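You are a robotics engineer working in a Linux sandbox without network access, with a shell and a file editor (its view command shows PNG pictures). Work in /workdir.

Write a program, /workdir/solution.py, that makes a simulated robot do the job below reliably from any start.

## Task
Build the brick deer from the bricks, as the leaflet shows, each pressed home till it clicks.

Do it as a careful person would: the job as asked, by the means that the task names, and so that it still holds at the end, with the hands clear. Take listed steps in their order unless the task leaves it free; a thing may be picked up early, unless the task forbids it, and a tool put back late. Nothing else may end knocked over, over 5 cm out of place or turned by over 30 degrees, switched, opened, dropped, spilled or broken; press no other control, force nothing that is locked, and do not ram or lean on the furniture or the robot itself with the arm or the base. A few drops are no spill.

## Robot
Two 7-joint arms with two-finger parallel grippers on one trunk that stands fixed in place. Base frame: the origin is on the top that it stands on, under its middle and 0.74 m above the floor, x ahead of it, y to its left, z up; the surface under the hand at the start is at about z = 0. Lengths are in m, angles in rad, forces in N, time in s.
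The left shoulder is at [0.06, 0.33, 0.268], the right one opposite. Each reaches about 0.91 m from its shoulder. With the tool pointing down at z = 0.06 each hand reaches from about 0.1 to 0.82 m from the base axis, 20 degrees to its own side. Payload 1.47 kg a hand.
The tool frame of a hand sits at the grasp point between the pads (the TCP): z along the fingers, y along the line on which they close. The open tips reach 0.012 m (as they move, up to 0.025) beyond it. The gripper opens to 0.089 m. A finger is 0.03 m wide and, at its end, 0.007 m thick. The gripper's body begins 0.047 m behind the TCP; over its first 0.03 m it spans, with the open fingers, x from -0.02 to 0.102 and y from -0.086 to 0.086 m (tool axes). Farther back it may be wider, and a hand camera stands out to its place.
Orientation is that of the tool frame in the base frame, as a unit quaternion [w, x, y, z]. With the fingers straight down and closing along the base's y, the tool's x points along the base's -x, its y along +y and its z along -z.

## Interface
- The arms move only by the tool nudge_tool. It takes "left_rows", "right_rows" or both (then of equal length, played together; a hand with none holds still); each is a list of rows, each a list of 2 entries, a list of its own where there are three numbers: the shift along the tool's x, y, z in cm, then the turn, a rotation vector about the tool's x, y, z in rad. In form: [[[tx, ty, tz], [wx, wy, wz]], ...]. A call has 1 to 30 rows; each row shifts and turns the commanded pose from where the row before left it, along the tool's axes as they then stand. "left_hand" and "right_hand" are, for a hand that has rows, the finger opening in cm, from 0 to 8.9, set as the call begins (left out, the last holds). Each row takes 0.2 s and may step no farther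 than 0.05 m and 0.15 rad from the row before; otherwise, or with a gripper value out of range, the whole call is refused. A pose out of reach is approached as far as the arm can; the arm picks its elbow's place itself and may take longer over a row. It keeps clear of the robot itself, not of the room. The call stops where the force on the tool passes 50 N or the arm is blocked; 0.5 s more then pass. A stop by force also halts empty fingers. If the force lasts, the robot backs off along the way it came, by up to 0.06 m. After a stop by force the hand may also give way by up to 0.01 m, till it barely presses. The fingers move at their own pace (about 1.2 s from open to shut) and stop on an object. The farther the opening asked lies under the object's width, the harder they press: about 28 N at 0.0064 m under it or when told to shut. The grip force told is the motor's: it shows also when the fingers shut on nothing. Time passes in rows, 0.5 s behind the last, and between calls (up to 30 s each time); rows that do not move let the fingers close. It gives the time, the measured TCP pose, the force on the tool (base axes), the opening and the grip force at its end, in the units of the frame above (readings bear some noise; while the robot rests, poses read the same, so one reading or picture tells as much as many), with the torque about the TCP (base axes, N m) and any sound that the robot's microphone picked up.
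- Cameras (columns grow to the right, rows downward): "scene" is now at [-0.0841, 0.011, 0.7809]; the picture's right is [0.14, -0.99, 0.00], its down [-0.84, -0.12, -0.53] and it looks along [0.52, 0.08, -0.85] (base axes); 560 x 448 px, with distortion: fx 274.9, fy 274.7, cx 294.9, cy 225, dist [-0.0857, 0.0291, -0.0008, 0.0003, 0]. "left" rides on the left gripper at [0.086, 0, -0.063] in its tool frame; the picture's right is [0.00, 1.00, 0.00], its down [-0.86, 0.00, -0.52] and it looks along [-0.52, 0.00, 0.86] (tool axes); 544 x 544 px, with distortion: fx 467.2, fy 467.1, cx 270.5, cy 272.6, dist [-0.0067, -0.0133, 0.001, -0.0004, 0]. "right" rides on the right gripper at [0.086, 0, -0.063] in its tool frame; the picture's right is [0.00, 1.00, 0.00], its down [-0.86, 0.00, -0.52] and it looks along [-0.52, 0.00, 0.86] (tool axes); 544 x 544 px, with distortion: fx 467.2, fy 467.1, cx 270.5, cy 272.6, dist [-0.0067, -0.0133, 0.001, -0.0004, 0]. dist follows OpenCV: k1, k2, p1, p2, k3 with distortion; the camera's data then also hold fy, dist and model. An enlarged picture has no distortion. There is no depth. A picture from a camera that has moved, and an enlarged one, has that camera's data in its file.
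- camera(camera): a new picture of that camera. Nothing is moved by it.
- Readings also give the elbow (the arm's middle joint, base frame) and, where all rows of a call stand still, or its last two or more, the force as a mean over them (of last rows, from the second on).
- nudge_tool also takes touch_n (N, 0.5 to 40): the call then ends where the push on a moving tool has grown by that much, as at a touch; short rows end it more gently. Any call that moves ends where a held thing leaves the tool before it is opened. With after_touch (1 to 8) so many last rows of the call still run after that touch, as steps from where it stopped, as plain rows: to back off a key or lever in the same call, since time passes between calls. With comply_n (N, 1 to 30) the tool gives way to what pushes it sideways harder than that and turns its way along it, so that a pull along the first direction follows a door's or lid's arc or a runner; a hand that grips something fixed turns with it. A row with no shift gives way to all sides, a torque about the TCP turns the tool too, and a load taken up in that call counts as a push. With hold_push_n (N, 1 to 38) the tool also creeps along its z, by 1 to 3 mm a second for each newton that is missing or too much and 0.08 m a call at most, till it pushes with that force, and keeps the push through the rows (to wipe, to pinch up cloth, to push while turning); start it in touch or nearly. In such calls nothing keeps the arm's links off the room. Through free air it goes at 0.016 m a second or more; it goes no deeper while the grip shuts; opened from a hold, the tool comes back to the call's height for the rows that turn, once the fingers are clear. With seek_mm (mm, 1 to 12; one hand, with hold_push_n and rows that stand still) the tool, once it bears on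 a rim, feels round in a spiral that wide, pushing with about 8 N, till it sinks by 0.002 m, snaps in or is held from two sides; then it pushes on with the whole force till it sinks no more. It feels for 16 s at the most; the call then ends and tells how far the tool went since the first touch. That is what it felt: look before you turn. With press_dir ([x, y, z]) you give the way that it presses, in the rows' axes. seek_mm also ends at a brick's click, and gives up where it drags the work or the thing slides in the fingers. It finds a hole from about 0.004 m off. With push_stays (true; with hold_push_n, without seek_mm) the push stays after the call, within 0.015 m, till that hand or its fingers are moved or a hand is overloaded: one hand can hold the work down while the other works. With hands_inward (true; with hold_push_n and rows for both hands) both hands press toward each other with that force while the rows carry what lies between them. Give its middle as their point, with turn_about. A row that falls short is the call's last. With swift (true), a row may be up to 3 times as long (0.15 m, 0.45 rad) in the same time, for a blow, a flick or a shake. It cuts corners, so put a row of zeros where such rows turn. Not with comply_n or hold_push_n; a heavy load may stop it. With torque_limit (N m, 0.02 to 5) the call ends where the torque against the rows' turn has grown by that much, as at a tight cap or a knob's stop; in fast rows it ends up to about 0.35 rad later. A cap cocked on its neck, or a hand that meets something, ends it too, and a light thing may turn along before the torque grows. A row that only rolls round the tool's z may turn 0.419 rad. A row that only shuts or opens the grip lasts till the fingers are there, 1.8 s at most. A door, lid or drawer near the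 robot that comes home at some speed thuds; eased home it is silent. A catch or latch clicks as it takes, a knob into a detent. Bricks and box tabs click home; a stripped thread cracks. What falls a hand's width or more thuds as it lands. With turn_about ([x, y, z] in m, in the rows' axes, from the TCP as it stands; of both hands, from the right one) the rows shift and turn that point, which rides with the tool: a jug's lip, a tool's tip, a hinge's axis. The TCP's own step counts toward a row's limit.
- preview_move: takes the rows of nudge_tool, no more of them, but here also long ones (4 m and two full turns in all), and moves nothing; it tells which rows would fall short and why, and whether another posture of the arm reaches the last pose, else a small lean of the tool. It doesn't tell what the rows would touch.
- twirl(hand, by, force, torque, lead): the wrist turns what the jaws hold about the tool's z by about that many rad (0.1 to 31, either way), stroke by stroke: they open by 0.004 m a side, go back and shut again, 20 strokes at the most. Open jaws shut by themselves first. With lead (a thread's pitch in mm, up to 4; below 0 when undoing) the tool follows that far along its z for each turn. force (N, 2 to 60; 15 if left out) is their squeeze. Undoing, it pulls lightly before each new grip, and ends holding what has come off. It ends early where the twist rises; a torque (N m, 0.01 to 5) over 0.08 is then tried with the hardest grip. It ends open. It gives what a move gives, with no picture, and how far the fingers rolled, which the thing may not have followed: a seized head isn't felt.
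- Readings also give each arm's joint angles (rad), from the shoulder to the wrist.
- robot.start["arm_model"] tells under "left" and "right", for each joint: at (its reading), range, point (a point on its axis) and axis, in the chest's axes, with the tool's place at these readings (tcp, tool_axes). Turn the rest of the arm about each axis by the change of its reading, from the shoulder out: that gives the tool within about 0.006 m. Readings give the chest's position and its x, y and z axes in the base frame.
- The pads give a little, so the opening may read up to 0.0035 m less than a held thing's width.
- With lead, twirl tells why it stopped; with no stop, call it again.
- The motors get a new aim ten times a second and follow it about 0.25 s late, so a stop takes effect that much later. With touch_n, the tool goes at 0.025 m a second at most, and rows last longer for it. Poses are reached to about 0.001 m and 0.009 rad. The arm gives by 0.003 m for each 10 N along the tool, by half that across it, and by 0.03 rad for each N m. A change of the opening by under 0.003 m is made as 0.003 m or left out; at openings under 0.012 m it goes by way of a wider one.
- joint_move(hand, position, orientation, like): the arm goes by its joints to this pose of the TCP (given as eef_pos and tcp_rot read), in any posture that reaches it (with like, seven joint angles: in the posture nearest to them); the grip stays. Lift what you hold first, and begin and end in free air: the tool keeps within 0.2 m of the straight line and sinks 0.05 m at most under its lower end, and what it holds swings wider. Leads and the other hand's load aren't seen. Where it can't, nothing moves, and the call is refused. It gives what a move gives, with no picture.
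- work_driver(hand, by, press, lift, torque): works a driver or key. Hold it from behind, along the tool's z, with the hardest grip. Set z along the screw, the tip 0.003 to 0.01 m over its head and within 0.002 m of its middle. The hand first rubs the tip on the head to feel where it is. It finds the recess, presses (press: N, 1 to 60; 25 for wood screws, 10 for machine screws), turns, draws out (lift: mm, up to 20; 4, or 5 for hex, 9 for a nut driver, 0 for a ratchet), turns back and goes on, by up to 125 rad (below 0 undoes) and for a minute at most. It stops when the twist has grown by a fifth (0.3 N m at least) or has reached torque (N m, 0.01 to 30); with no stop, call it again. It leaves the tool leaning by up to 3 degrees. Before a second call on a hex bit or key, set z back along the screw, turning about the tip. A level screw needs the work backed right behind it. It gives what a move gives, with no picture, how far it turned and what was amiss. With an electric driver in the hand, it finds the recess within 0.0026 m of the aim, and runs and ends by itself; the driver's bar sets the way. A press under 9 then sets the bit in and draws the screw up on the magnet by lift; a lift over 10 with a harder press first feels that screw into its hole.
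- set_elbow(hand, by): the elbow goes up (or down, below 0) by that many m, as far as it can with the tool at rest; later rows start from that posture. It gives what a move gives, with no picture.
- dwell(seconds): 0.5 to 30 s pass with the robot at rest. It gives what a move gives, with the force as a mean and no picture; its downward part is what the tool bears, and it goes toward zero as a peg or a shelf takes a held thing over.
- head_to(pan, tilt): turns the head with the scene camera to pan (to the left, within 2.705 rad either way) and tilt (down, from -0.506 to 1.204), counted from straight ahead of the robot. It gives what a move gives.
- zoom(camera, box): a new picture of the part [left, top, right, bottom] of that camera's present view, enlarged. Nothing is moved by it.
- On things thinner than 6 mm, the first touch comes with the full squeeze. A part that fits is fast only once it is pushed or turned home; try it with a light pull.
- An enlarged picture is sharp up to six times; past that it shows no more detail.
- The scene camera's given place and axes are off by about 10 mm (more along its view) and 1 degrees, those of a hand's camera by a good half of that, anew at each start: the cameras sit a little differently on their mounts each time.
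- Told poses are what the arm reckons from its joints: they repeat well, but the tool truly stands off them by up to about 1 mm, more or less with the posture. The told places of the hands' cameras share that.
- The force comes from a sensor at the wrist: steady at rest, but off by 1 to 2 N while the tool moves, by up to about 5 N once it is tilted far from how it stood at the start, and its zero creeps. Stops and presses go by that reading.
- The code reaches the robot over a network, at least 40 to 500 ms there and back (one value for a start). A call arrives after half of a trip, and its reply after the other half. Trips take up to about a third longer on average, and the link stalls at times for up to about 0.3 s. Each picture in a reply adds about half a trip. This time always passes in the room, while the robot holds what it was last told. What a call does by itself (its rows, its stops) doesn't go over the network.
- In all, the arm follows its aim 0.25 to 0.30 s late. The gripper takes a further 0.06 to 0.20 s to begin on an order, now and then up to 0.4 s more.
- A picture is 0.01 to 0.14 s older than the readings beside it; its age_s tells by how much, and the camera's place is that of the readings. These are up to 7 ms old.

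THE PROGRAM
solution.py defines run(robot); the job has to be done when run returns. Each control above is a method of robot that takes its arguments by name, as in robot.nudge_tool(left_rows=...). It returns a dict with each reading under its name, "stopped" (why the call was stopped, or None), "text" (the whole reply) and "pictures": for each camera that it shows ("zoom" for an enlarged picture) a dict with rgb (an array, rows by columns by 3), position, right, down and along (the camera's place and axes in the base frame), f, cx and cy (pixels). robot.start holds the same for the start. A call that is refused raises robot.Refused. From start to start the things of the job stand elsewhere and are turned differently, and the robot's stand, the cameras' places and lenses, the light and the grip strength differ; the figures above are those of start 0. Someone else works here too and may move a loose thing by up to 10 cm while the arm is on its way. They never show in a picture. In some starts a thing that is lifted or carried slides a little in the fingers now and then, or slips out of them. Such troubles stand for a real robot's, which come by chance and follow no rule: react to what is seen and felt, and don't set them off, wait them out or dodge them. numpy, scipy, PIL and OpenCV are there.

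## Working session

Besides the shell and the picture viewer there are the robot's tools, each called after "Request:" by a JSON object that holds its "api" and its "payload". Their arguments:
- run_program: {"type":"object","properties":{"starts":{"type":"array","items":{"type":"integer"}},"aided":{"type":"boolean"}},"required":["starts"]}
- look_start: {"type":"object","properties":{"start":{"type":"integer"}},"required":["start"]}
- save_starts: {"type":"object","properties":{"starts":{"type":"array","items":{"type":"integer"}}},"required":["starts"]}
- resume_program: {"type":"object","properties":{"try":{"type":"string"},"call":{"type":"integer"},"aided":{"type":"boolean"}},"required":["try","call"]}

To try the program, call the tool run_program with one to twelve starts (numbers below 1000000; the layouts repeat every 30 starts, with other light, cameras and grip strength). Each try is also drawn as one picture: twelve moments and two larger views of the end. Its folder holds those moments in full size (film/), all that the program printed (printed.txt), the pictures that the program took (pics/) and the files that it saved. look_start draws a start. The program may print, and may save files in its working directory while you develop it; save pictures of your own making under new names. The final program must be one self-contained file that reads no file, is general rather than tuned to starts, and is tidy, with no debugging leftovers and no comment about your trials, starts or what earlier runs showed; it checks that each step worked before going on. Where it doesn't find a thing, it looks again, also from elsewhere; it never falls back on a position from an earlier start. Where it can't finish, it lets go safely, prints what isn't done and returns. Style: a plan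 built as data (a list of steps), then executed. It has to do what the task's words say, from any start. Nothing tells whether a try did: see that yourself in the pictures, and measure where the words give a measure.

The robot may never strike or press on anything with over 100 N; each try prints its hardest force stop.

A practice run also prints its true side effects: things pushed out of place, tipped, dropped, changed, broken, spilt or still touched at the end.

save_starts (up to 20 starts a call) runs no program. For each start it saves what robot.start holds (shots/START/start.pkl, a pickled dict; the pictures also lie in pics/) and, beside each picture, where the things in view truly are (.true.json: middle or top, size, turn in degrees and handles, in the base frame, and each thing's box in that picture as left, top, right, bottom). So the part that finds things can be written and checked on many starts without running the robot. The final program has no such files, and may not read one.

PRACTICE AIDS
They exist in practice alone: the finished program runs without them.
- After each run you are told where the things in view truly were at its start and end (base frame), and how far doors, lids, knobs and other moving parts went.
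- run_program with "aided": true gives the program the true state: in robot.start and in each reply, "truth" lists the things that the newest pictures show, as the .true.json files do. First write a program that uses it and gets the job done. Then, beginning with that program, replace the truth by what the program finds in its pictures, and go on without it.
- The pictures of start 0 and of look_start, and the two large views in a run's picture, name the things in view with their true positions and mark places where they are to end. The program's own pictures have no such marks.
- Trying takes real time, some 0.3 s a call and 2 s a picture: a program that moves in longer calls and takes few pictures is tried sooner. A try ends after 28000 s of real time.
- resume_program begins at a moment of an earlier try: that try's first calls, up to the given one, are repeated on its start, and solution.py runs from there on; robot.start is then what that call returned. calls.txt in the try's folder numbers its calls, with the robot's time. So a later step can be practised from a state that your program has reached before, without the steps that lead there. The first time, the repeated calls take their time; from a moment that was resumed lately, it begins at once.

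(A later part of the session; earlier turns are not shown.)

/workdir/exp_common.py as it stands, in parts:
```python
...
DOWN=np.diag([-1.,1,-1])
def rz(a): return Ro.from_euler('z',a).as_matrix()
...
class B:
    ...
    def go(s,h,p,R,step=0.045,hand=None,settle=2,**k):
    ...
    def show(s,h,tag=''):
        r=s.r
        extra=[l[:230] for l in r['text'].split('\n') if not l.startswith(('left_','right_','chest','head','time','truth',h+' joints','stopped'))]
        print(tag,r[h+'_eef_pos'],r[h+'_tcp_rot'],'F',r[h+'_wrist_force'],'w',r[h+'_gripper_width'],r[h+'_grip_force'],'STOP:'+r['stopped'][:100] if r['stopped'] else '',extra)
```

View /tmp/a.png

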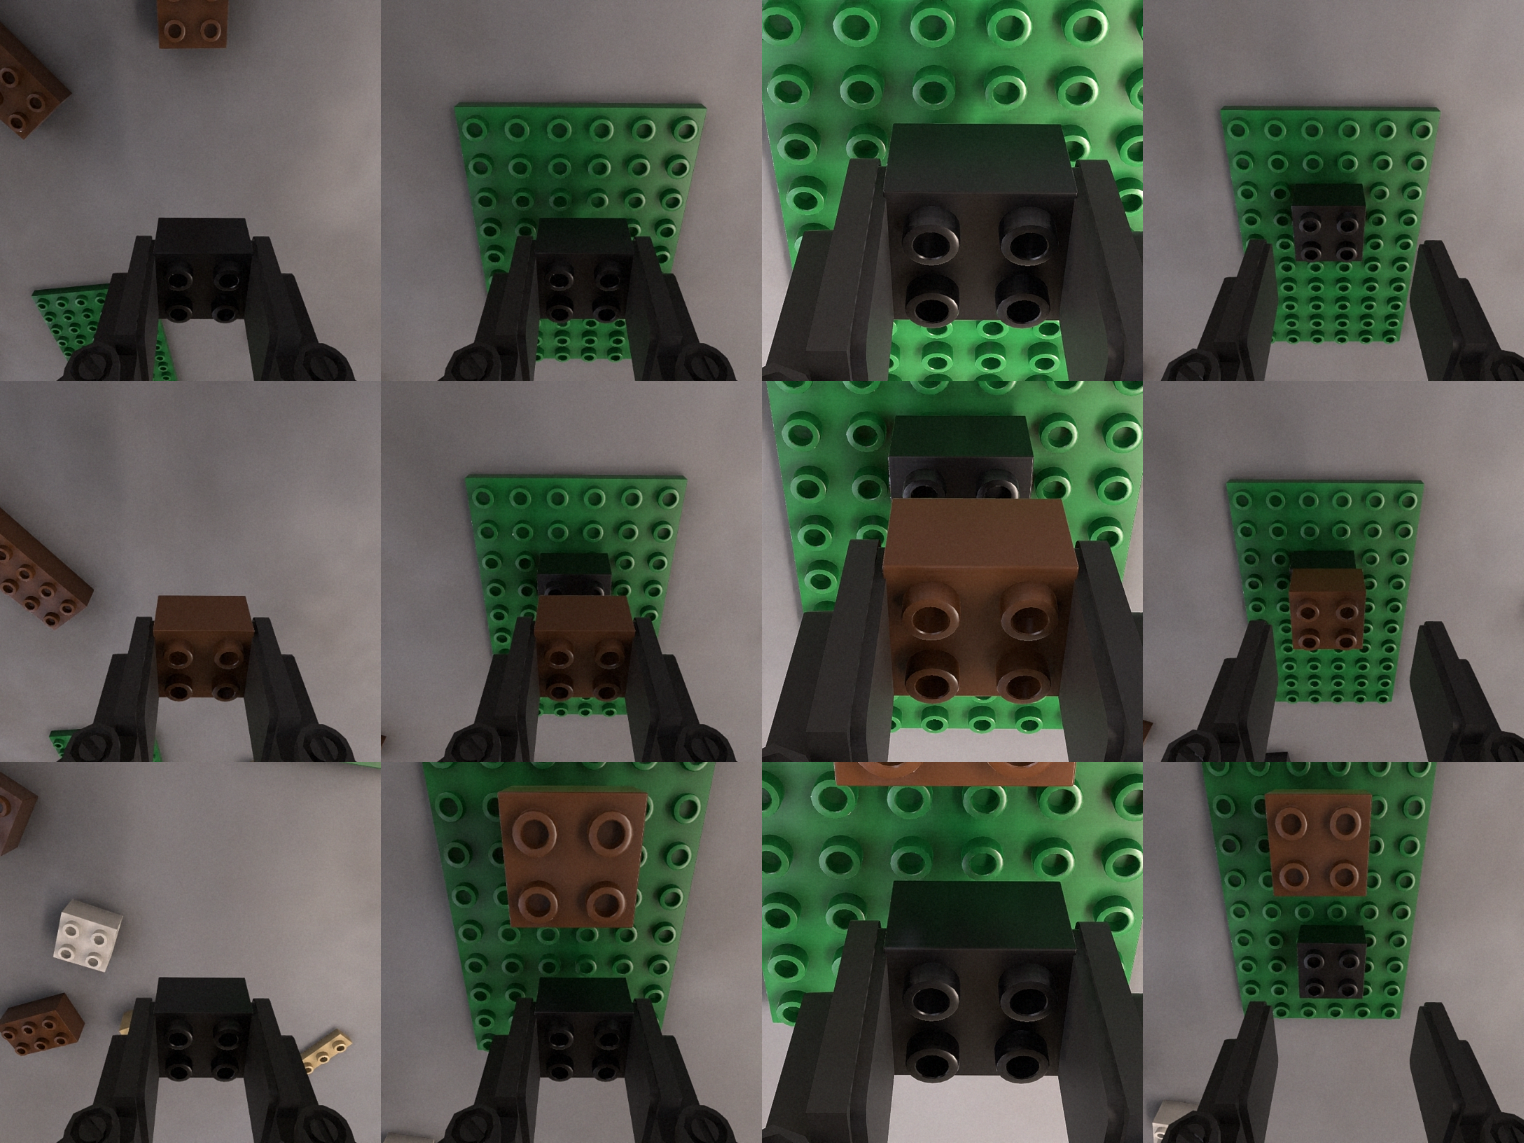

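```bash
cd /workdir
cat > kin0.py <<'E'
import pickle,numpy as np
from scipy.spatial.transform import Rotation as Ro
np.set_printoptions(precision=4,suppress=True,linewidth=150)
def fk(m,q):
    R=np.eye(3);t=np.zeros(3);pts=[];ax=[]
    for i in range(7):
        a=np.array(m['axis'][i]);a=a/np.linalg.norm(a);p=np.array(m['point'][i])
        pts.append(R@p+t);ax.append(R@a)
        Ri=Ro.from_rotvec(a*(q[i]-m['at'][i])).as_matrix()
        t=t+R@(p-Ri@p);R=R@Ri
    return R@np.array(m['tcp'])+t,R@np.array(m['tool_axes']).T,np.array(pts),np.array(ax)
if __name__=='__main__':
  for s in (0,5):
    st=pickle.load(open(f'shots/{s}/start.pkl','rb'))
    for h in ('left','right'):
        p,R,pts,ax=fk(st['arm_model'][h],np.zeros(7)); print(h,p,'\n',np.c_[pts,ax],'\n',R)
  for s in range(30):
    st=pickle.load(open(f'shots/{s}/start.pkl','rb'))
    print(s,np.round(st['left_eef_pos'],2),np.round(st['left_elbow'],2),np.round(st['right_eef_pos'],2),np.round(st['right_elbow'],2),np.round(st['left_joint angles'],1),st['chest position'][2],np.round(st['head pan, tilt'],2))
  m=pickle.load(open(f'shots/0/start.pkl','rb'))['arm_model']['left']
  q=np.array(m['at'])
  for tgt in ([0.36,0.22,0.06],[0.36,0.22,0.1],[0.3,-0.1,0.1],[0.15,0.05,0.1],[0.05,0.15,0.1],[0.2,0.1,0.1],[0.6,0.2,0.1],[0.3,0.3,0.1]):
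    p0=fk(m,q)[0];g=np.array(tgt)-[0,0,0.268]
    for t in np.linspace(0,1,60):
        p,R,pts,ax=fk(m,q)
        J=np.r_[np.cross(ax,p-pts).T,ax.T]
        e=np.r_[p0+(g-p0)*t-p,Ro.from_matrix(np.diag([-1,1,-1])@R.T).as_rotvec()]
        q=q+np.linalg.pinv(J)@e
    print(tgt,q)
E
python3 kin0.py
```

```text
left [-0.0408  0.33    0.8823] 
 [[ 0.06    0.33    0.      0.      0.     -1.    ]
 [ 0.06    0.33    0.     -0.      1.      0.    ]
 [ 0.06    0.33    0.293   0.      0.     -1.    ]
 [ 0.1126  0.33    0.2931  0.0001  1.      0.    ]
 [ 0.0351  0.33    0.6355  0.0001  0.0001 -1.    ]
 [ 0.0351  0.33    0.6355  0.      1.      0.0001]
 [-0.0409  0.33    0.7325  0.0001  0.0001 -1.    ]] 
 [[-1.     -0.0001 -0.0001]
 [ 0.0001 -1.     -0.0001]
 [-0.0001 -0.0001  1.    ]]
right [-0.0409 -0.33    0.8823] 
 [[ 0.06   -0.33    0.      0.      0.      1.    ]
 [ 0.06   -0.33    0.     -0.0001  1.      0.    ]
 [ 0.06   -0.33    0.2931 -0.     -0.      1.    ]
 [ 0.1126 -0.33    0.293  -0.0001  1.     -0.    ]
 [ 0.0351 -0.3301  0.6355 -0.0001  0.0001  1.    ]
 [ 0.0351 -0.3301  0.6355 -0.0002  1.     -0.0001]
 [-0.0409 -0.33    0.7325 -0.0001  0.      1.    ]] 
 [[-1.      0.0003 -0.0001]
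 [-0.0003 -1.      0.    ]
 [-0.0001  0.      1.    ]]
left [-0.0409  0.3301  0.8824] 
 [[ 0.06    0.33    0.      0.      0.     -1.    ]
 [ 0.06    0.33    0.      0.      1.      0.    ]
 [ 0.06    0.33    0.2931 -0.0001 -0.     -1.    ]
 [ 0.1126  0.33    0.2931  0.0001  1.     -0.    ]
 [ 0.0351  0.33    0.6355 -0.0001 -0.     -1.    ]
 [ 0.0351  0.33    0.6355  0.      1.     -0.    ]
 [-0.0409  0.33    0.7326 -0.     -0.     -1.    ]] 
 [[-1.  0.  0.]
 [-0. -1.  0.]
 [ 0.  0.  1.]]
right [-0.0408 -0.3299  0.8823] 
 [[ 0.06   -0.33    0.      0.      0.      1.    ]
 [ 0.06   -0.33    0.      0.      1.      0.    ]
 [ 0.06   -0.33    0.2931 -0.0001  0.      1.    ]
 [ 0.1126 -0.33    0.293  -0.      1.     -0.    ]
 [ 0.0351 -0.33    0.6355  0.      0.0001  1.    ]
 [ 0.0351 -0.33    0.6355 -0.0001  1.     -0.    ]
 [-0.0409 -0.3299  0.7325  0.0001  0.      1.    ]] 
 [[-1.      0.0001  0.0001]
 [-0.0001 -1.      0.    ]
 [ 0.0001  0.      1.    ]]
0 [0.38 0.27 0.31] [0.03 0.51 0.5 ] [ 0.44 -0.14  0.29] [ 0.09 -0.38  0.56] [ 1.2 -0.8 -0.7  2.3 -0.5  1.5 -2.5] 0.2682 [0.14 1.01]
1 [0.37 0.13 0.31] [0.04 0.41 0.55] [ 0.37 -0.14  0.33] [ 0.02 -0.39  0.56] [ 1.1 -0.4 -0.4  2.2 -0.2  1.4 -2.4] 0.2679 [0.16 1.  ]
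2 [0.38 0.1  0.3 ] [0.04 0.36 0.56] [ 0.38 -0.26  0.29] [ 0.04 -0.52  0.5 ] [ 0.8 -0.3 -0.1  2.1 -0.   1.3 -2.5] 0.2679 [-0.01  1.03]
3 [0.42 0.2  0.26] [0.03 0.37 0.56] [ 0.37 -0.13  0.31] [ 0.05 -0.41  0.56] [ 0.6 -0.3 -0.3  2.3 -0.1  1.2 -2.7] 0.2678 [-0.    1.03]
4 [0.44 0.14 0.3 ] [0.06 0.34 0.56] [ 0.43 -0.17  0.27] [ 0.07 -0.38  0.56] [ 0.7 -0.2 -0.2  2.  -0.   1.3 -2.6] 0.268 [-0.06  1.01]
5 [0.38 0.07 0.3 ] [0.05 0.34 0.56] [ 0.46 -0.35  0.24] [ 0.06 -0.5   0.51] [ 0.7 -0.2 -0.   2.1 -0.   1.3 -2.5] 0.2679 [-0.08  1.04]
6 [0.38 0.08 0.29] [0.05 0.35 0.57] [ 0.43 -0.33  0.29] [ 0.03 -0.19  0.53] [ 0.9 -0.2 -0.2  2.1 -0.   1.3 -2.4] 0.268 [-0.1   1.08]
7 [0.4  0.24 0.29] [0.   0.39 0.55] [ 0.37 -0.14  0.32] [ 0.04 -0.41  0.55] [ 0.6 -0.5 -0.3  2.3 -0.1  1.3 -2.7] 0.268 [-0.04  1.13]
8 [0.47 0.31 0.26] [0.07 0.44 0.54] [ 0.39 -0.04  0.33] [ 0.07 -0.32  0.56] [ 1.2 -0.4 -1.   2.2 -0.4  1.2 -2.8] 0.2682 [0.25 1.08]
9 [ 0.46 -0.02  0.27] [0.15 0.27 0.55] [ 0.36 -0.38  0.33] [-0.02 -0.18  0.52] [ 0.5  0.2  0.2  1.7 -0.   1.3 -2.4] 0.268 [-0.39  1.17]
10 [0.44 0.13 0.28] [0.07 0.34 0.56] [ 0.38 -0.26  0.3 ] [ 0.04 -0.51  0.5 ] [ 0.8 -0.2 -0.3  2.1 -0.   1.2 -2.6] 0.2681 [0.18 1.08]
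11 [0.38 0.09 0.32] [0.04 0.35 0.56] [ 0.41 -0.22  0.27] [ 0.03 -0.42  0.55] [ 0.8 -0.3 -0.1  2.1 -0.   1.3 -2.5] 0.2681 [-0.07  0.98]
12 [0.35 0.18 0.34] [0.02 0.44 0.54] [ 0.38 -0.1   0.29] [ 0.04 -0.36  0.56] [ 1.1 -0.6 -0.4  2.2 -0.2  1.5 -2.4] 0.268 [0.18 1.08]
13 [0.44 0.15 0.24] [0.07 0.34 0.57] [ 0.42 -0.19  0.27] [ 0.05 -0.39  0.56] [ 0.7 -0.2 -0.2  2.2 -0.   1.1 -2.7] 0.2677 [0.04 0.96]
14 [0.35 0.53 0.35] [0.02 0.26 0.56] [0.39 0.04 0.29] [ 0.1  -0.28  0.56] [-0.9 -0.4  0.2  2.1  0.1  1.4  2.4] 0.268 [0.55 1.04]
15 [0.36 0.39 0.33] [-0.03  0.24  0.54] [0.39 0.05 0.29] [ 0.11 -0.28  0.56] [-0.6 -0.6  0.3  2.3  0.2  1.5  2.8] 0.2682 [0.37 1.07]
16 [0.54 0.31 0.25] [0.17 0.51 0.48] [ 0.44 -0.15  0.24] [ 0.1  -0.39  0.56] [ 1.9 -0.8 -1.4  1.9 -0.8  1.4 -2.5] 0.268 [-0.14  1.2 ]
17 [0.44 0.15 0.24] [0.07 0.34 0.56] [ 0.41 -0.22  0.3 ] [ 0.07 -0.48  0.53] [ 0.7 -0.2 -0.2  2.2 -0.   1.1 -2.7] 0.2679 [0.03 1.09]
18 [0.4  0.5  0.29] [0.06 0.25 0.55] [0.46 0.07 0.25] [ 0.16 -0.23  0.53] [-1.2 -0.4  0.6  2.2  0.2  1.3  2.5] 0.268 [0.26 1.1 ]
19 [0.38 0.52 0.32] [0.03 0.28 0.56] [0.45 0.09 0.25] [ 0.17 -0.23  0.53] [-0.8 -0.4  0.2  2.2  0.1  1.4  2.5] 0.268 [0.45 1.03]
20 [0.44 0.13 0.28] [0.08 0.34 0.56] [ 0.39 -0.26  0.35] [ 0.05 -0.5   0.51] [ 0.9 -0.2 -0.4  2.  -0.1  1.2 -2.6] 0.2679 [-0.13  1.03]
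21 [0.36 0.16 0.32] [0.03 0.43 0.55] [ 0.45 -0.11  0.29] [ 0.08 -0.32  0.56] [ 1.1 -0.5 -0.4  2.2 -0.2  1.4 -2.4] 0.2681 [0.1 1.1]
22 [0.19 0.71 0.3 ] [0.08 0.3  0.56] [0.39 0.06 0.29] [ 0.11 -0.27  0.56] [-1.6 -0.3  0.3  2.1  0.1  1.3  1.8] 0.268 [0.29 1.07]
23 [0.38 0.27 0.31] [-0.02  0.42  0.54] [ 0.38 -0.1   0.29] [ 0.04 -0.37  0.56] [ 0.7 -0.6 -0.4  2.3 -0.2  1.4 -2.7] 0.2679 [-0.07  0.99]
24 [0.43 0.18 0.31] [0.04 0.36 0.56] [ 0.34 -0.19  0.35] [-0.02 -0.41  0.54] [ 0.7 -0.3 -0.3  2.1 -0.1  1.3 -2.7] 0.2681 [0.08 0.99]
25 [0.37 0.11 0.3 ] [0.05 0.39 0.56] [ 0.44 -0.15  0.28] [ 0.09 -0.4   0.55] [ 1.  -0.4 -0.4  2.2 -0.1  1.3 -2.4] 0.2679 [-0.1   1.12]
26 [0.42 0.19 0.3 ] [0.04 0.37 0.56] [ 0.43 -0.18  0.25] [ 0.09 -0.43  0.55] [ 0.7 -0.3 -0.3  2.1 -0.1  1.3 -2.7] 0.2678 [0.08 1.05]
27 [0.44 0.15 0.28] [0.06 0.35 0.57] [ 0.44 -0.15  0.26] [ 0.09 -0.4   0.56] [ 0.7 -0.2 -0.2  2.1 -0.1  1.2 -2.7] 0.2681 [-0.16  1.14]
28 [0.41 0.22 0.26] [0.02 0.38 0.56] [ 0.43 -0.17  0.3 ] [ 0.06 -0.38  0.56] [ 0.6 -0.4 -0.3  2.3 -0.1  1.2 -2.7] 0.268 [0.15 1.  ]
29 [0.44 0.14 0.28] [0.07 0.34 0.57] [ 0.42 -0.2   0.28] [ 0.04 -0.4   0.56] [ 0.7 -0.2 -0.2  2.1 -0.   1.2 -2.6] 0.2681 [-0.11  1.  ]
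[0.36, 0.22, 0.06] [ 1.4521 -0.3595 -1.1981  2.7477 -0.6022  0.6176 -2.3538]
[0.36, 0.22, 0.1] [ 1.338  -0.5173 -1.0394  2.7118 -0.6258  0.8155 -2.3197]
[0.3, -0.1, 0.1] [ 1.8541  0.3608 -0.8294  2.1136  0.3667  0.8129 -2.3417]
[0.15, 0.05, 0.1] [ 1.8927 -0.4781 -0.6919  2.8114 -0.4406  0.7598 -1.5537]
[0.05, 0.15, 0.1] [ 1.8714 -1.0857 -0.3651  3.1593 -0.3686  1.0693 -1.263 ]
[0.2, 0.1, 0.1] [ 1.7123 -0.6408 -0.7778  2.8762 -0.594   0.8476 -1.6773]
[0.6, 0.2, 0.1] [ 2.5298 -0.7088 -2.1244  1.8145 -0.7027  1.0298 -2.4544]
[0.3, 0.3, 0.1] [ 0.9107 -0.8992 -0.9118  2.9355 -0.8043  1.0345 -2.4199]
```

```bash
cd /workdir
cat exp_common.py > solution.py; cat >> solution.py <<'E'
def run(robot):
    b=B(robot);h='left'
    def aim(yaw,tilt): return rz(yaw)@Ro.from_euler('y',-tilt).as_matrix()@DOWN
    b.go('right',[0.35,-0.3,0.4],DOWN)
    b.go(h,[0.3,0.2,0.3],aim(-1.2,0))
    b.go(h,[0.32,0.0,0.28],aim(np.pi,0.5)); b.show(h); robot.camera(camera=h)
    b.go(h,[0.2,0.15,0.28],aim(-2.4,0.5)); b.show(h); robot.camera(camera=h)
    b.go(h,[0.2,0.15,0.45],aim(-2.4,0.9)); b.show(h); robot.camera(camera=h)
    b.go(h,[0.4,0.1,0.4],aim(-1.9,0.9)); b.show(h); robot.camera(camera=h)
    b.go(h,[0.55,0.1,0.4],aim(-1.7,0.8)); b.show(h); robot.camera(camera=h)
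    b.go(h,[0.55,0.1,0.4],aim(-0.9,0.6)); b.show(h); robot.camera(camera=h)
    print(b.r['left_joint angles'])
    b.r=robot.set_elbow(hand=h,by=0.2); b.show(h,'elbow');print(b.r['left_joint angles'],b.r['time'])
    b.r=robot.joint_move(hand=h,position=[0.4,0.2,0.3],orientation=[0,0,1,0],like=[0.3,-0.3,0,2.2,0,1.3,-2.7]); b.show(h,'jm');print(b.r['left_joint angles'],b.r['time'])
    b.r=robot.joint_move(hand=h,position=[0.4,0.2,0.3],orientation=[0,1,0,0],like=[0.3,-0.3,0,2.2,0,1.3,0.4]); b.show(h,'jm');print(b.r['left_joint angles'],b.r['time'])
    for pan,tilt in ((0,1.204),(1.0,1.204),(-1.0,1.204),(-1.57,0.7)):
        robot.head_to(pan=pan,tilt=tilt); robot.camera(camera='scene')
E
```

```text
(no output)
```

Request:
{"api": "run_program", "payload": {"starts": [0], "aided": true}}

```text
start 0: the program ran to its end; ended at 39 s after 25 calls; force stops 0; side effects: none; picture: runs/009_start0/film.png
truly, at the start (base frame, m): green base plate middle [0.468, 0.031, 0.005], turned 8.0 degrees; black two-by-two brick middle [0.276, 0.102, 0.012], turned -90.0 degrees; black two-by-two brick middle [0.648, 0.003, 0.012], turned 15.0 degrees; brown two-by-two brick middle [0.197, 0.099, 0.012], turned -179.0 degrees; brown two-by-two brick middle [0.838, -0.197, 0.012], turned 128.0 degrees; brown two-by-six brick middle [0.212, -0.011, 0.012], turned 40.0 degrees; white two-by-two sloped brick middle [0.635, 0.242, 0.012], turned -117.0 degrees; white two-by-two brick middle [0.675, -0.059, 0.012], turned -5.0 degrees; brown two-by-two brick middle [0.614, -0.115, 0.012], turned -20.0 degrees; brown two-by-three brick middle [0.757, -0.084, 0.012], turned -57.0 degrees; brown two-by-four building plate middle [0.5, -0.116, 0.005],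 turned -19.0 degrees; beige one-by-two brick middle [0.735, -0.012, 0.012], turned -51.0 degrees; beige one-by-two brick middle [0.455, 0.172, 0.012], turned 44.0 degrees; beige one-by-four building plate middle [0.403, -0.161, 0.005], turned 116.0 degrees; beige one-by-four building plate middle [0.743, 0.126, 0.005], turned -24.0 degrees; leaflet middle [0.434, -0.35, 0.133], turned 178.0 degrees
truly, at the end (base frame, m): green base plate middle [0.468, 0.031, 0.005], turned 8.0 degrees; black two-by-two brick middle [0.648, 0.003, 0.012], turned 15.0 degrees; brown two-by-two brick middle [0.838, -0.197, 0.012], turned 128.0 degrees; white two-by-two brick middle [0.675, -0.059, 0.012], turned -5.0 degrees; brown two-by-two brick middle [0.614, -0.115, 0.012], turned -20.0 degrees; brown two-by-three brick middle [0.757, -0.084, 0.012], turned -57.0 degrees; brown two-by-four building plate middle [0.5, -0.116, 0.005], turned -19.0 degrees; beige one-by-two brick middle [0.735, -0.012, 0.012], turned -51.0 degrees; beige one-by-four building plate middle [0.403, -0.161, 0.005], turned 116.0 degrees; beige one-by-four building plate middle [0.743, 0.126, 0.005], turned -24.0 degrees; leaflet middle [0.434, -0.35, 0.133], turned 178.0 degrees
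4, 0.2926] [-0.002, 0.842, 0.526, -0.121] F [-0.6, 0.1, -0.3] w 0.0889 0.1  ['left hand out of reach, approached as far as the arm can: row 7 (row 7: joint 1, 2, 7 at its end (1 is at the shoulder); short by 0.007 m and 0.07 rad)', 'hardest press of base, trunk or arm so far: 67 N', 'stops so far: 1']
 [0.2969, 0.1163, 0.2924] [0.006, 0.848, 0.513, -0.13] F [-0.4, 0.2, -0.2] w 0.0889 0.0  ['left hand out of reach, approached as far as the arm can: row 1 (row 1: joint 1, 2, 7 at its end (1 is at the shoulder); short by 0.018 m and 0.07 rad)', 'hardest press of base, trunk or arm so far: 67 N', 'stops so far: 1']
 [0.2417, 0.1374, 0.3797] [0.092, 0.856, 0.419, -0.289] F [-0.2, 1.0, -0.3] w 0.0889 0.0  ['left hand out of reach, approached as far as the arm can: row 4 (row 4: joint 1, 2, 7 at its end (1 is at the shoulder); short by 0.019 m and 0.087 rad)', 'hardest press of base, trunk or arm so far: 67 N', 'stops so far: 1']
 [0.2495, 0.1358, 0.3814] [0.098, 0.848, 0.43, -0.294] F [-0.2, 1.1, -0.4] w 0.0889 0.1  ['left hand out of reach, approached as far as the arm can: row 1 (row 1: joint 1, 2, 7 at its end (1 is at the shoulder); short by 0.033 m and 0.087 rad)', 'hardest press of base, trunk or arm so far: 67 N', 'stops so far: 1']
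 [0.2586, 0.1363, 0.3824] [0.101, 0.842, 0.44, -0.295] F [-0.3, 1.2, -0.3] w 0.0889 0.1  ['left hand out of reach, approached as far as the arm can: row 1 (row 1: joint 1, 2, 7 at its end (1 is at the shoulder); short by 0.035 m and 0.052 rad)', 'hardest press of base, trunk or arm so far: 67 N', 'stops so far: 1']
 [0.5495, 0.1012, 0.4007] [0.266, 0.413, 0.861, -0.128] F [2.2, 0.9, 0.5] w 0.0889 0.1  ['hardest press of base, trunk or arm so far: 67 N', 'stops so far: 1']
[2.574, -1.627, -0.688, 1.845, -1.599, 1.871, -2.827]
elbow [0.5503, 0.1008, 0.4003] [0.267, 0.415, 0.86, -0.13] F [2.0, 1.2, 0.5] w 0.0889 0.0  ['left hand out of reach, approached as far as the arm can: row 1', 'hardest press of base, trunk or arm so far: 67 N', 'stops so far: 1']
[2.007, -0.906, -1.129, 1.901, -0.841, 1.089, -3.063] 21.8
jm [0.4002, 0.2003, 0.2997] [0.002, 0.0, 1.0, 0.0] F [-0.4, 0.3, -0.2] w 0.0889 0.0  ['hardest press of base, trunk or arm so far: 67 N', 'stops so far: 1']
[0.358, -0.393, 0.007, 2.222, 0.002, 1.309, -2.779] 24.8
jm [0.4002, 0.2002, 0.2999] [0.0, 1.0, 0.0, 0.0] F [-0.1, -0.1, -0.2] w 0.0889 0.1  ['hardest press of base, trunk or arm so far: 67 N', 'stops so far: 1']
[0.349, -0.389, 0.014, 2.218, 0.005, 1.314, 0.361] 29.4
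```

```bash
cd /workdir; d=$(ls -d runs/* | tail -1); ls $d/pics/*.png | xargs -n1 basename | tr '\n' ' '; python3 -c "
import cv2,numpy as np,glob
f=sorted(glob.glob('$d/pics/*left.png'))[1:]
im=[cv2.imread(x) for x in f]
cv2.imwrite('/tmp/a.png',np.vstack([np.hstack(im[:3]),np.hstack(im[3:6])]))
f=sorted(glob.glob('$d/pics/*scene.png'))[1:]
im=[cv2.imread(x) for x in f]
cv2.imwrite('/tmp/b.png',np.vstack([np.hstack(im[:2]),np.hstack(im[2:4])]))
"
```

```text
000_left.png 000_right.png 000_scene.png 005_left.png 008_left.png 010_left.png 012_left.png 015_left.png 017_left.png 024_scene.png 026_scene.png 028_scene.png 030_scene.png 
```

View /tmp/a.png

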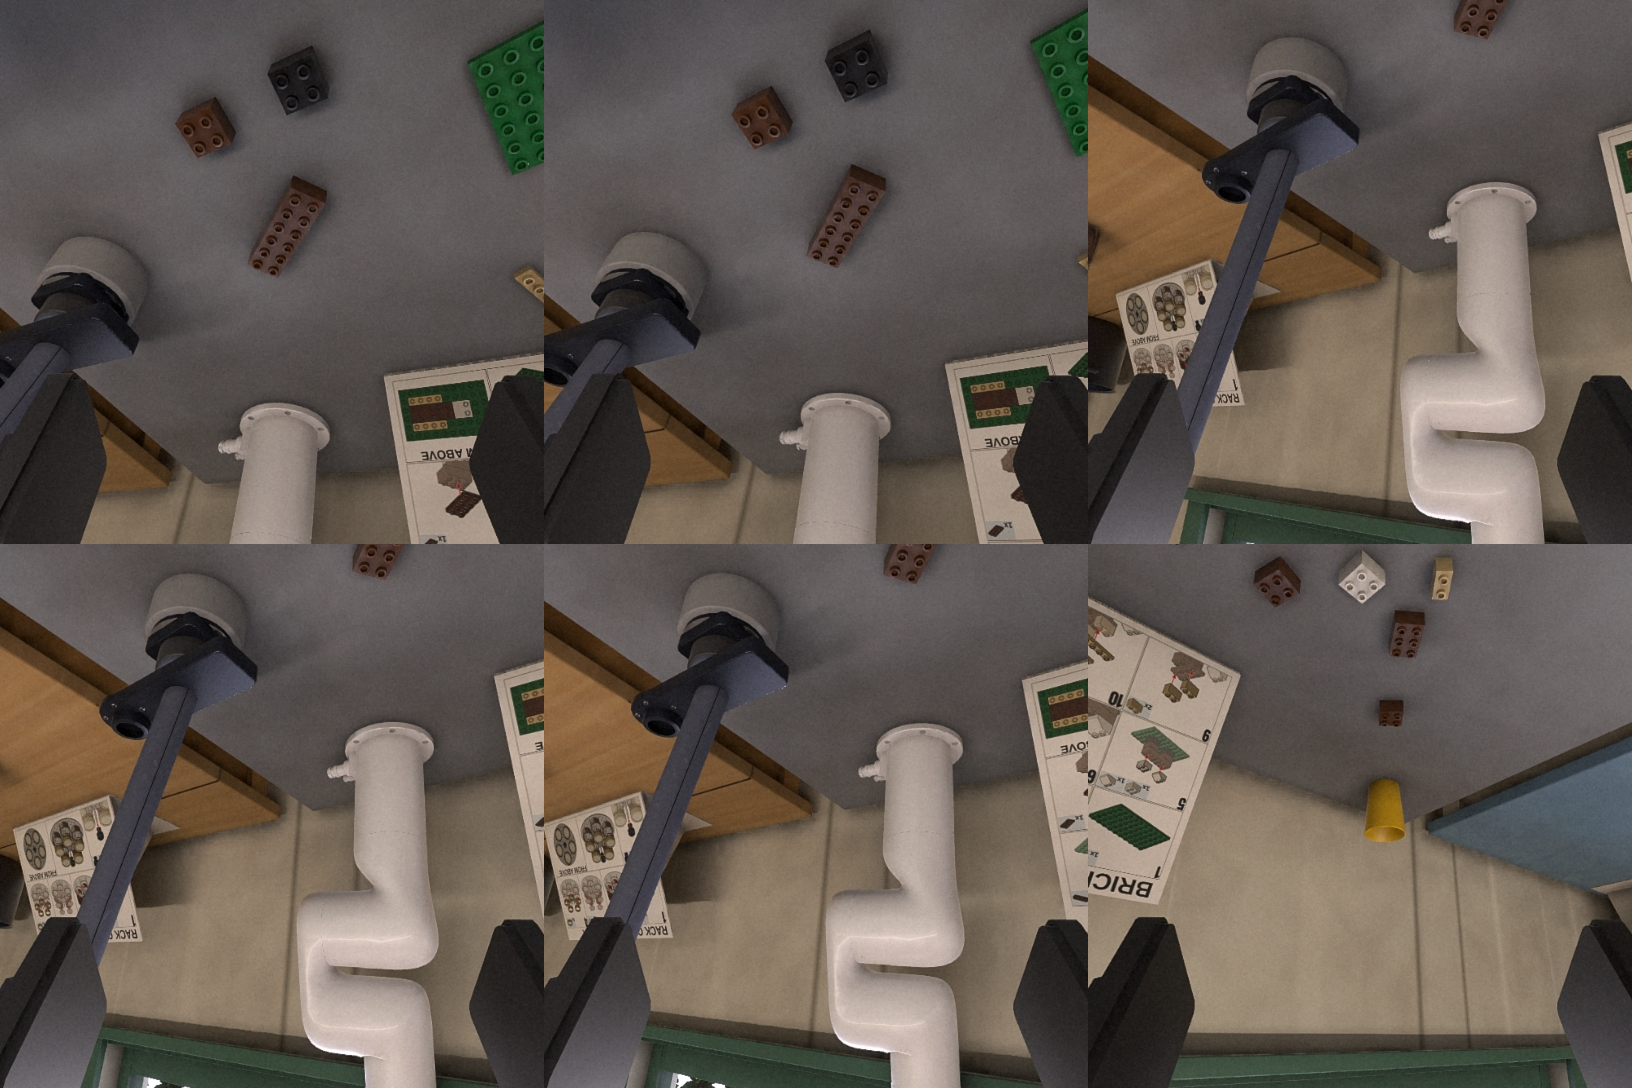

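View /tmp/b.png

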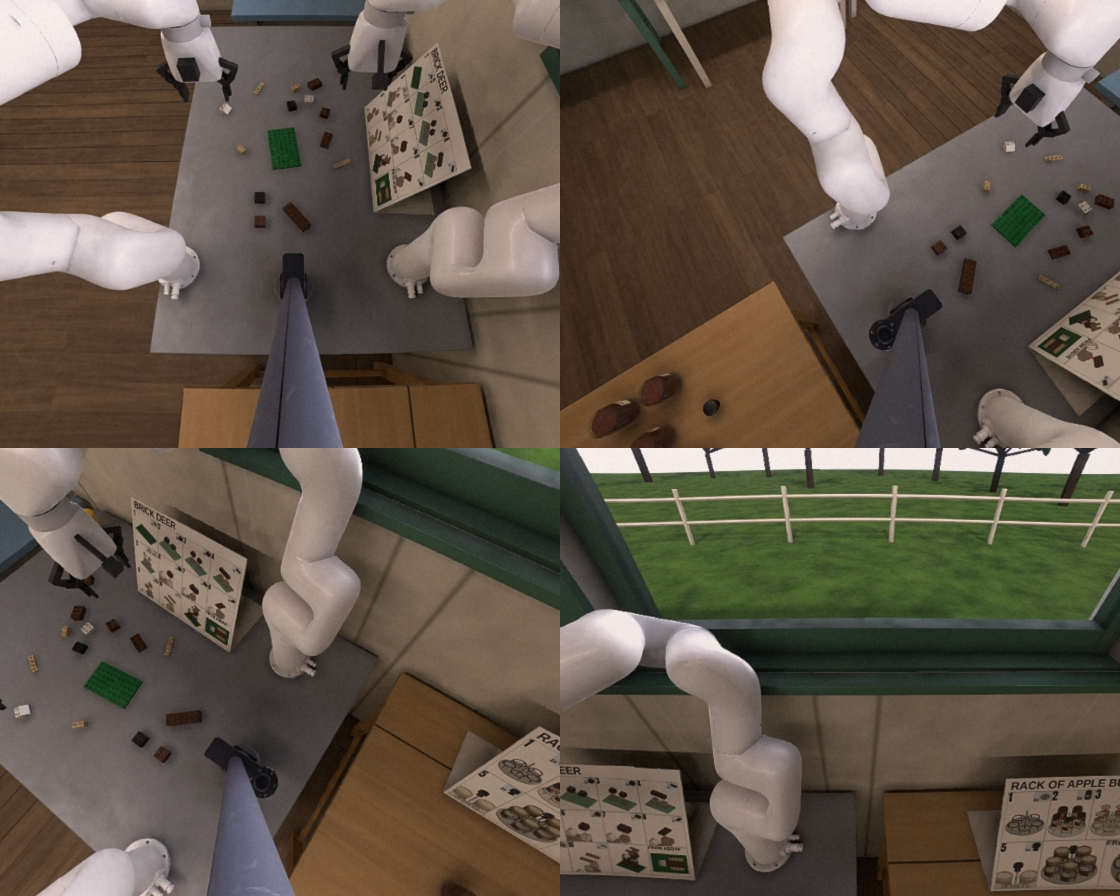

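```bash
cd /workdir; head -c 900 runs/009_start0/printed.txt; echo; head -8 runs/009_start0/calls.txt; cat > tri.py <<'E'
import json,numpy as np,cv2
np.set_printoptions(precision=3,suppress=True)
def ray(f,u,v):
    c=json.load(open(f))
    K=np.array([[c['f'],0,c['cx']],[0,c.get('fy',c['f']),c['cy']],[0,0,1]])
    x,y=cv2.undistortPoints(np.array([[[u,v]]],float),K,np.array(c.get('dist',[0]*5),float))[0,0]
    d=np.array(c['along'])+x*np.array(c['right'])+y*np.array(c['down'])
    return np.array(c['position']),d/np.linalg.norm(d)
def tri(*rs):
    A=sum(np.eye(3)-np.outer(d,d) for o,d in rs);b=sum((np.eye(3)-np.outer(d,d))@o for o,d in rs)
    return np.linalg.solve(A,b)
def onz(r,z=0): return r[0]+r[1]*(z-r[0][2])/r[1][2]
def ony(r,y): return r[0]+r[1]*(y-r[0][1])/r[1][1]
if __name__=='__main__':
    d='runs/009_start0/pics/'
    print('bracket corner',tri(ray(d+'005_left.json',131,312),ray(d+'010_left.json',1356-1088,124),ray(d+'024_scene.json',282,254)))
    print('bracket corner2',tri(ray(d+'005_left.json',136,352),ray(d+'010_left.json',1358-1088,146),ray(d+'024_scene.json',304,254)))
    print('pole foot',tri(ray(d+'005_left.json',50,350),ray(d+'010_left.json',1280-1088,155),ray(d+'024_scene.json',293,281)))
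    print('foot',onz(ray(d+'005_left.json',85,237)),onz(ray(d+'005_left.json',50,255)),onz(ray(d+'005_left.json',148,275)))
    print('table corner',onz(ray(d+'024_scene.json',473,349)),onz(ray(d+'024_scene.json',151,352)))
    print('wall line/sill',tri(ray(d+'010_left.json',1387-1088,505),ray(d+'028_scene.json',425,590-448),ray(d+'030_scene.json',822-560,696-448)))
    for v in (696,672,650,622): print('sill',v,ony(ray(d+'030_scene.json',280,v-448),-0.55),ony(ray(d+'030_scene.json',280,v-448),-0.6))
    r1=ray(d+'030_scene.json',200,694-448)
    for y in (-.45,-.5,-.55,-.6,-.65): print(y,ony(r1,y)[2],ony(ray(d+'017_left.json',300,1050-544),y)[2],ony(ray(d+'010_left.json',1300-1088,503),y)[2])
    print('cup',onz(ray(d+'017_left.json',1383-1088,783-544)))
E
python3 tri.py
```

```text
 [0.3079, 0.114, 0.2926] [-0.002, 0.842, 0.526, -0.121] F [-0.6, 0.1, -0.3] w 0.0889 0.1  ['left hand out of reach, approached as far as the arm can: row 7 (row 7: joint 1, 2, 7 at its end (1 is at the shoulder); short by 0.007 m and 0.07 rad)', 'hardest press of base, trunk or arm so far: 67 N', 'stops so far: 1']
 [0.2969, 0.1163, 0.2924] [0.006, 0.848, 0.513, -0.13] F [-0.4, 0.2, -0.2] w 0.0889 0.0  ['left hand out of reach, approached as far as the arm can: row 1 (row 1: joint 1, 2, 7 at its end (1 is at the shoulder); short by 0.018 m and 0.07 rad)', 'hardest press of base, trunk or arm so far: 67 N', 'stops so far: 1']
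 [0.2417, 0.1374, 0.3797] [0.092, 0.856, 0.419, -0.289] F [-0.2, 1.0, -0.3] w 0.0889 0.0  ['left hand out of reach, approached as far as the arm can: row 4 (row 4: joint 1, 2, 7 at its end (1 is at the shoulder); short by 0.019 m and 0.087 rad)', 'hardest press of ba
1 2.0 s nudge_tool
2 5.1 s nudge_tool
3 8.1 s nudge_tool
4 8.4 s camera
5 10.4 s nudge_tool
6 10.8 s camera
7 12.6 s nudge_tool
8 12.9 s camera
bracket corner [0.094 0.015 0.105]
bracket corner2 [ 0.081 -0.023  0.11 ]
pole foot [0.012 0.006 0.113]
foot [0.021 0.043 0.   ] [-0.033  0.038  0.   ] [ 0.052 -0.023  0.   ]
table corner [-0.154 -0.472 -0.   ] [-0.158  0.378  0.   ]
wall line/sill [-0.133 -0.418  0.43 ]
sill 696 [-0.125 -0.55   0.355] [-0.121 -0.6    0.305]
sill 672 [-0.127 -0.55   0.428] [-0.124 -0.6    0.386]
sill 650 [-0.129 -0.55   0.486] [-0.126 -0.6    0.451]
sill 622 [-0.131 -0.55   0.55 ] [-0.128 -0.6    0.522]
-0.45 0.459386561388487 0.4357873408883213 0.4317764146614283
-0.5 0.4100492538925152 0.4383037030165032 0.43551569293662457
-0.55 0.3607119463965433 0.4408200651446851 0.43925497121182083
-0.6 0.3113746389005715 0.443336427272867 0.4429942494870171
-0.65 0.2620373314045996 0.44585278940104894 0.44673352776221337
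cup [ 0.981 -0.368  0.   ]
```

```bash
cd /workdir
cat > ovl.py <<'E'
import pickle,numpy as np,cv2,json,sys
from scipy.spatial.transform import Rotation as Ro
from kin0 import fk
def frames(m,q):
    R=np.eye(3);t=np.zeros(3);out=[]
    _,_,pts,ax=fk(m,np.zeros(7))
    for i in range(7):
        Ri=Ro.from_rotvec(ax[i]*q[i]).as_matrix(); t=t+R@(pts[i]-Ri@pts[i]);R=R@Ri; out.append((R.copy(),t.copy()))
    return out
# link, x, inward y, z (zero pose, from shoulder), r
S=[(0,0,0,-.2,.05),(0,0,0,-.1,.05),(0,0,0,0,.055),(1,0,.075,0,.052),(1,0,.08,.06,.048),(1,0,.07,.125,.05),(1,0,0,.135,.052),(1,0,0,.19,.048),
(2,.02,0,.245,.05),(2,.0525,0,.293,.052),(3,.0525,.07,.293,.048),(3,.015,.07,.345,.045),(3,-.025,.06,.40,.045),(3,-.025,0,.41,.045),(3,-.025,0,.47,.042),
(4,-.025,0,.525,.042),(4,-.025,.03,.58,.04),(4,-.025,.05,.6355,.042),(5,-.025,0,.6355,.045),(5,-.101,0,.645,.045),(5,-.101,0,.70,.042),(6,-.101,0,.75,.042),(6,-.101,0,.79,.045)]
def draw(img,c,m,q,sgn,sc):
    F=frames(m,q)
    for l,x,y,z,r in S:
        R,t=F[l];P=R@np.array([.06+x,sgn*(.33-y),z])+t+[0,0,.268]
        d=P-c['position'];X=np.array([d@c['right'],d@c['down'],d@c['along']])
        if X[2]<0.1 or np.hypot(X[0],X[1])/X[2]>1.4: continue
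        n=X/np.linalg.norm(X);a=np.cross(n,[0,1,0]);a/=np.linalg.norm(a);b=np.cross(n,a)
        th=np.linspace(0,6.283,30)[:,None];C=X+r*(np.cos(th)*a+np.sin(th)*b)
        K=np.array([[c['f'],0,c['cx']],[0,c['fy'],c['cy']],[0,0,1]])
        uv=cv2.projectPoints(C,np.zeros(3),np.zeros(3),K,np.array(c['dist'],float))[0][:,0]
        cv2.polylines(img,[(uv*sc).astype(np.int32)],True,[(255,0,0),(0,0,255),(0,160,0),(255,0,255),(0,160,255),(200,120,0),(0,0,0)][l],1,cv2.LINE_AA)
if __name__=='__main__':
    ims=[]
    for s in (1,13,19,22):
        st=pickle.load(open(f'shots/{s}/start.pkl','rb'));c=st['pictures']['scene'];img=cv2.resize(c['rgb'][...,::-1],None,fx=1.5,fy=1.5)
        for h,sg in (('left',1),('right',-1)): draw(img,c,st['arm_model'][h],st[h+'_joint angles'],sg,1.5)
        ims.append(img)
    cv2.imwrite('/tmp/a.png',np.vstack([np.hstack(ims[:2]),np.hstack(ims[2:])]))
    m=pickle.load(open(f'shots/0/start.pkl','rb'))['arm_model']['right']
    q=np.array(m['at']);p0=fk(m,q)[0];g=np.array([0.35,-0.3,0.4])-[0,0,0.268]
    for t in np.linspace(0,1,60):
        p,R,pts,ax=fk(m,q);J=np.r_[np.cross(ax,p-pts).T,ax.T]
        q=q+np.linalg.pinv(J)@np.r_[p0+(g-p0)*t-p,Ro.from_matrix(np.diag([-1,1,-1])@R.T).as_rotvec()]
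    print('elbow after call 1',pts[3]+[0,0,.268])
E
python3 ovl.py
```

```text
elbow after call 1 [ 0.018  -0.5106  0.5009]
```

View /tmp/a.png

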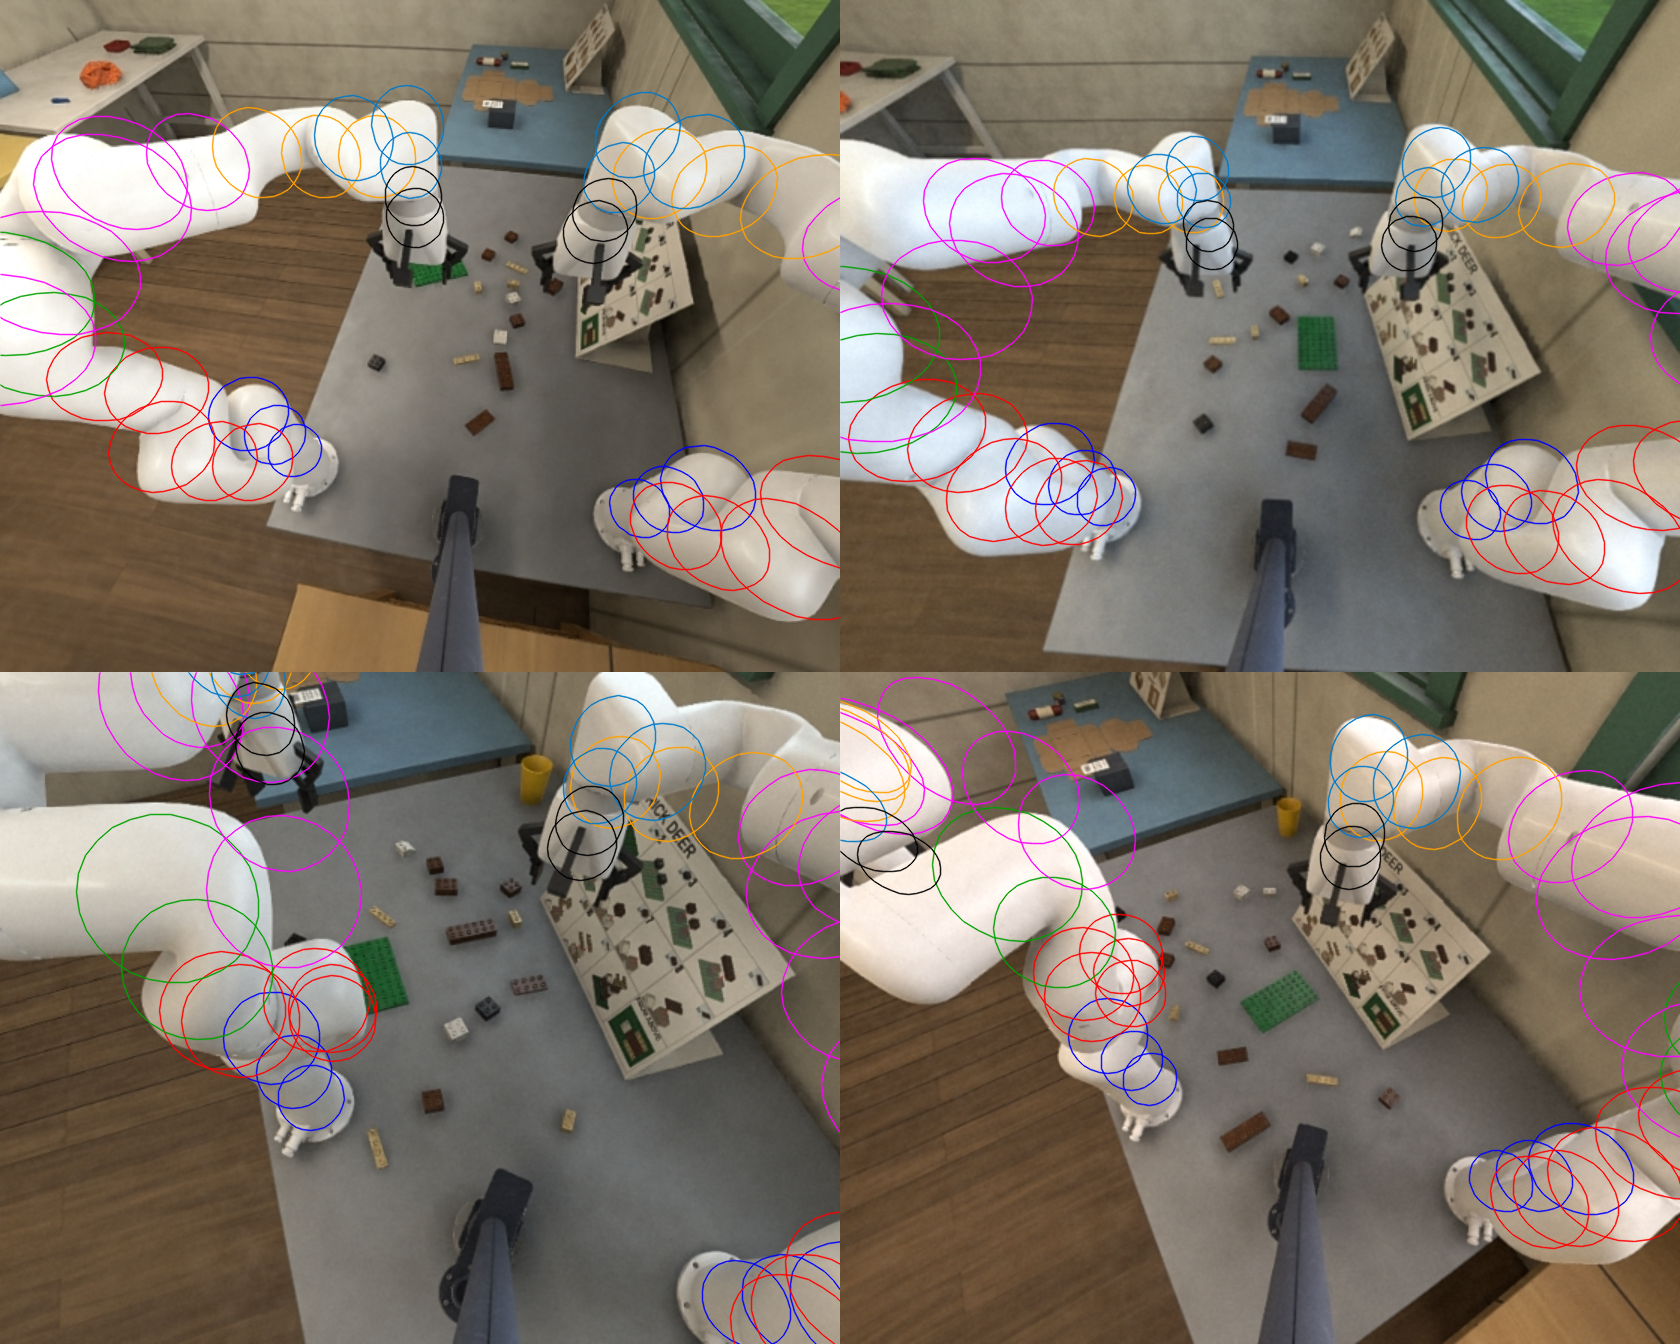

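```bash
cd /workdir; python3 - <<'E'
s=open('ovl.py').read()
i=s.index('S=[');j=s.index('def draw')
s=s[:i]+'''S=[(0,0,0,-.2,.05),(0,0,0,-.1,.05),(0,0,0,0,.055),(1,0,.075,0,.052),(1,0,.08,.06,.048),(1,0,.075,.135,.05),(1,0,0,.135,.052),(1,0,0,.19,.048),
(2,.02,0,.245,.05),(2,.0525,0,.293,.052),(3,.0525,-.075,.293,.048),(3,.015,-.075,.345,.045),(3,-.025,-.07,.40,.047),(3,-.025,0,.41,.045),(3,-.025,0,.47,.042),
(4,-.025,-.005,.52,.042),(4,-.025,-.045,.575,.038),(4,-.025,-.055,.6355,.04),(5,-.025,0,.6355,.043),(5,-.101,0,.635,.045),(5,-.101,0,.70,.042),(6,-.101,0,.75,.042),(6,-.101,0,.79,.045)]
'''+s[j:]
s=s.replace('(1,13,19,22)','(3,13,9,22)').replace('1.5','1.2')
open('ovl.py','w').write(s)
E
python3 ovl.py
```

```text
elbow after call 1 [ 0.018  -0.5106  0.5009]
```

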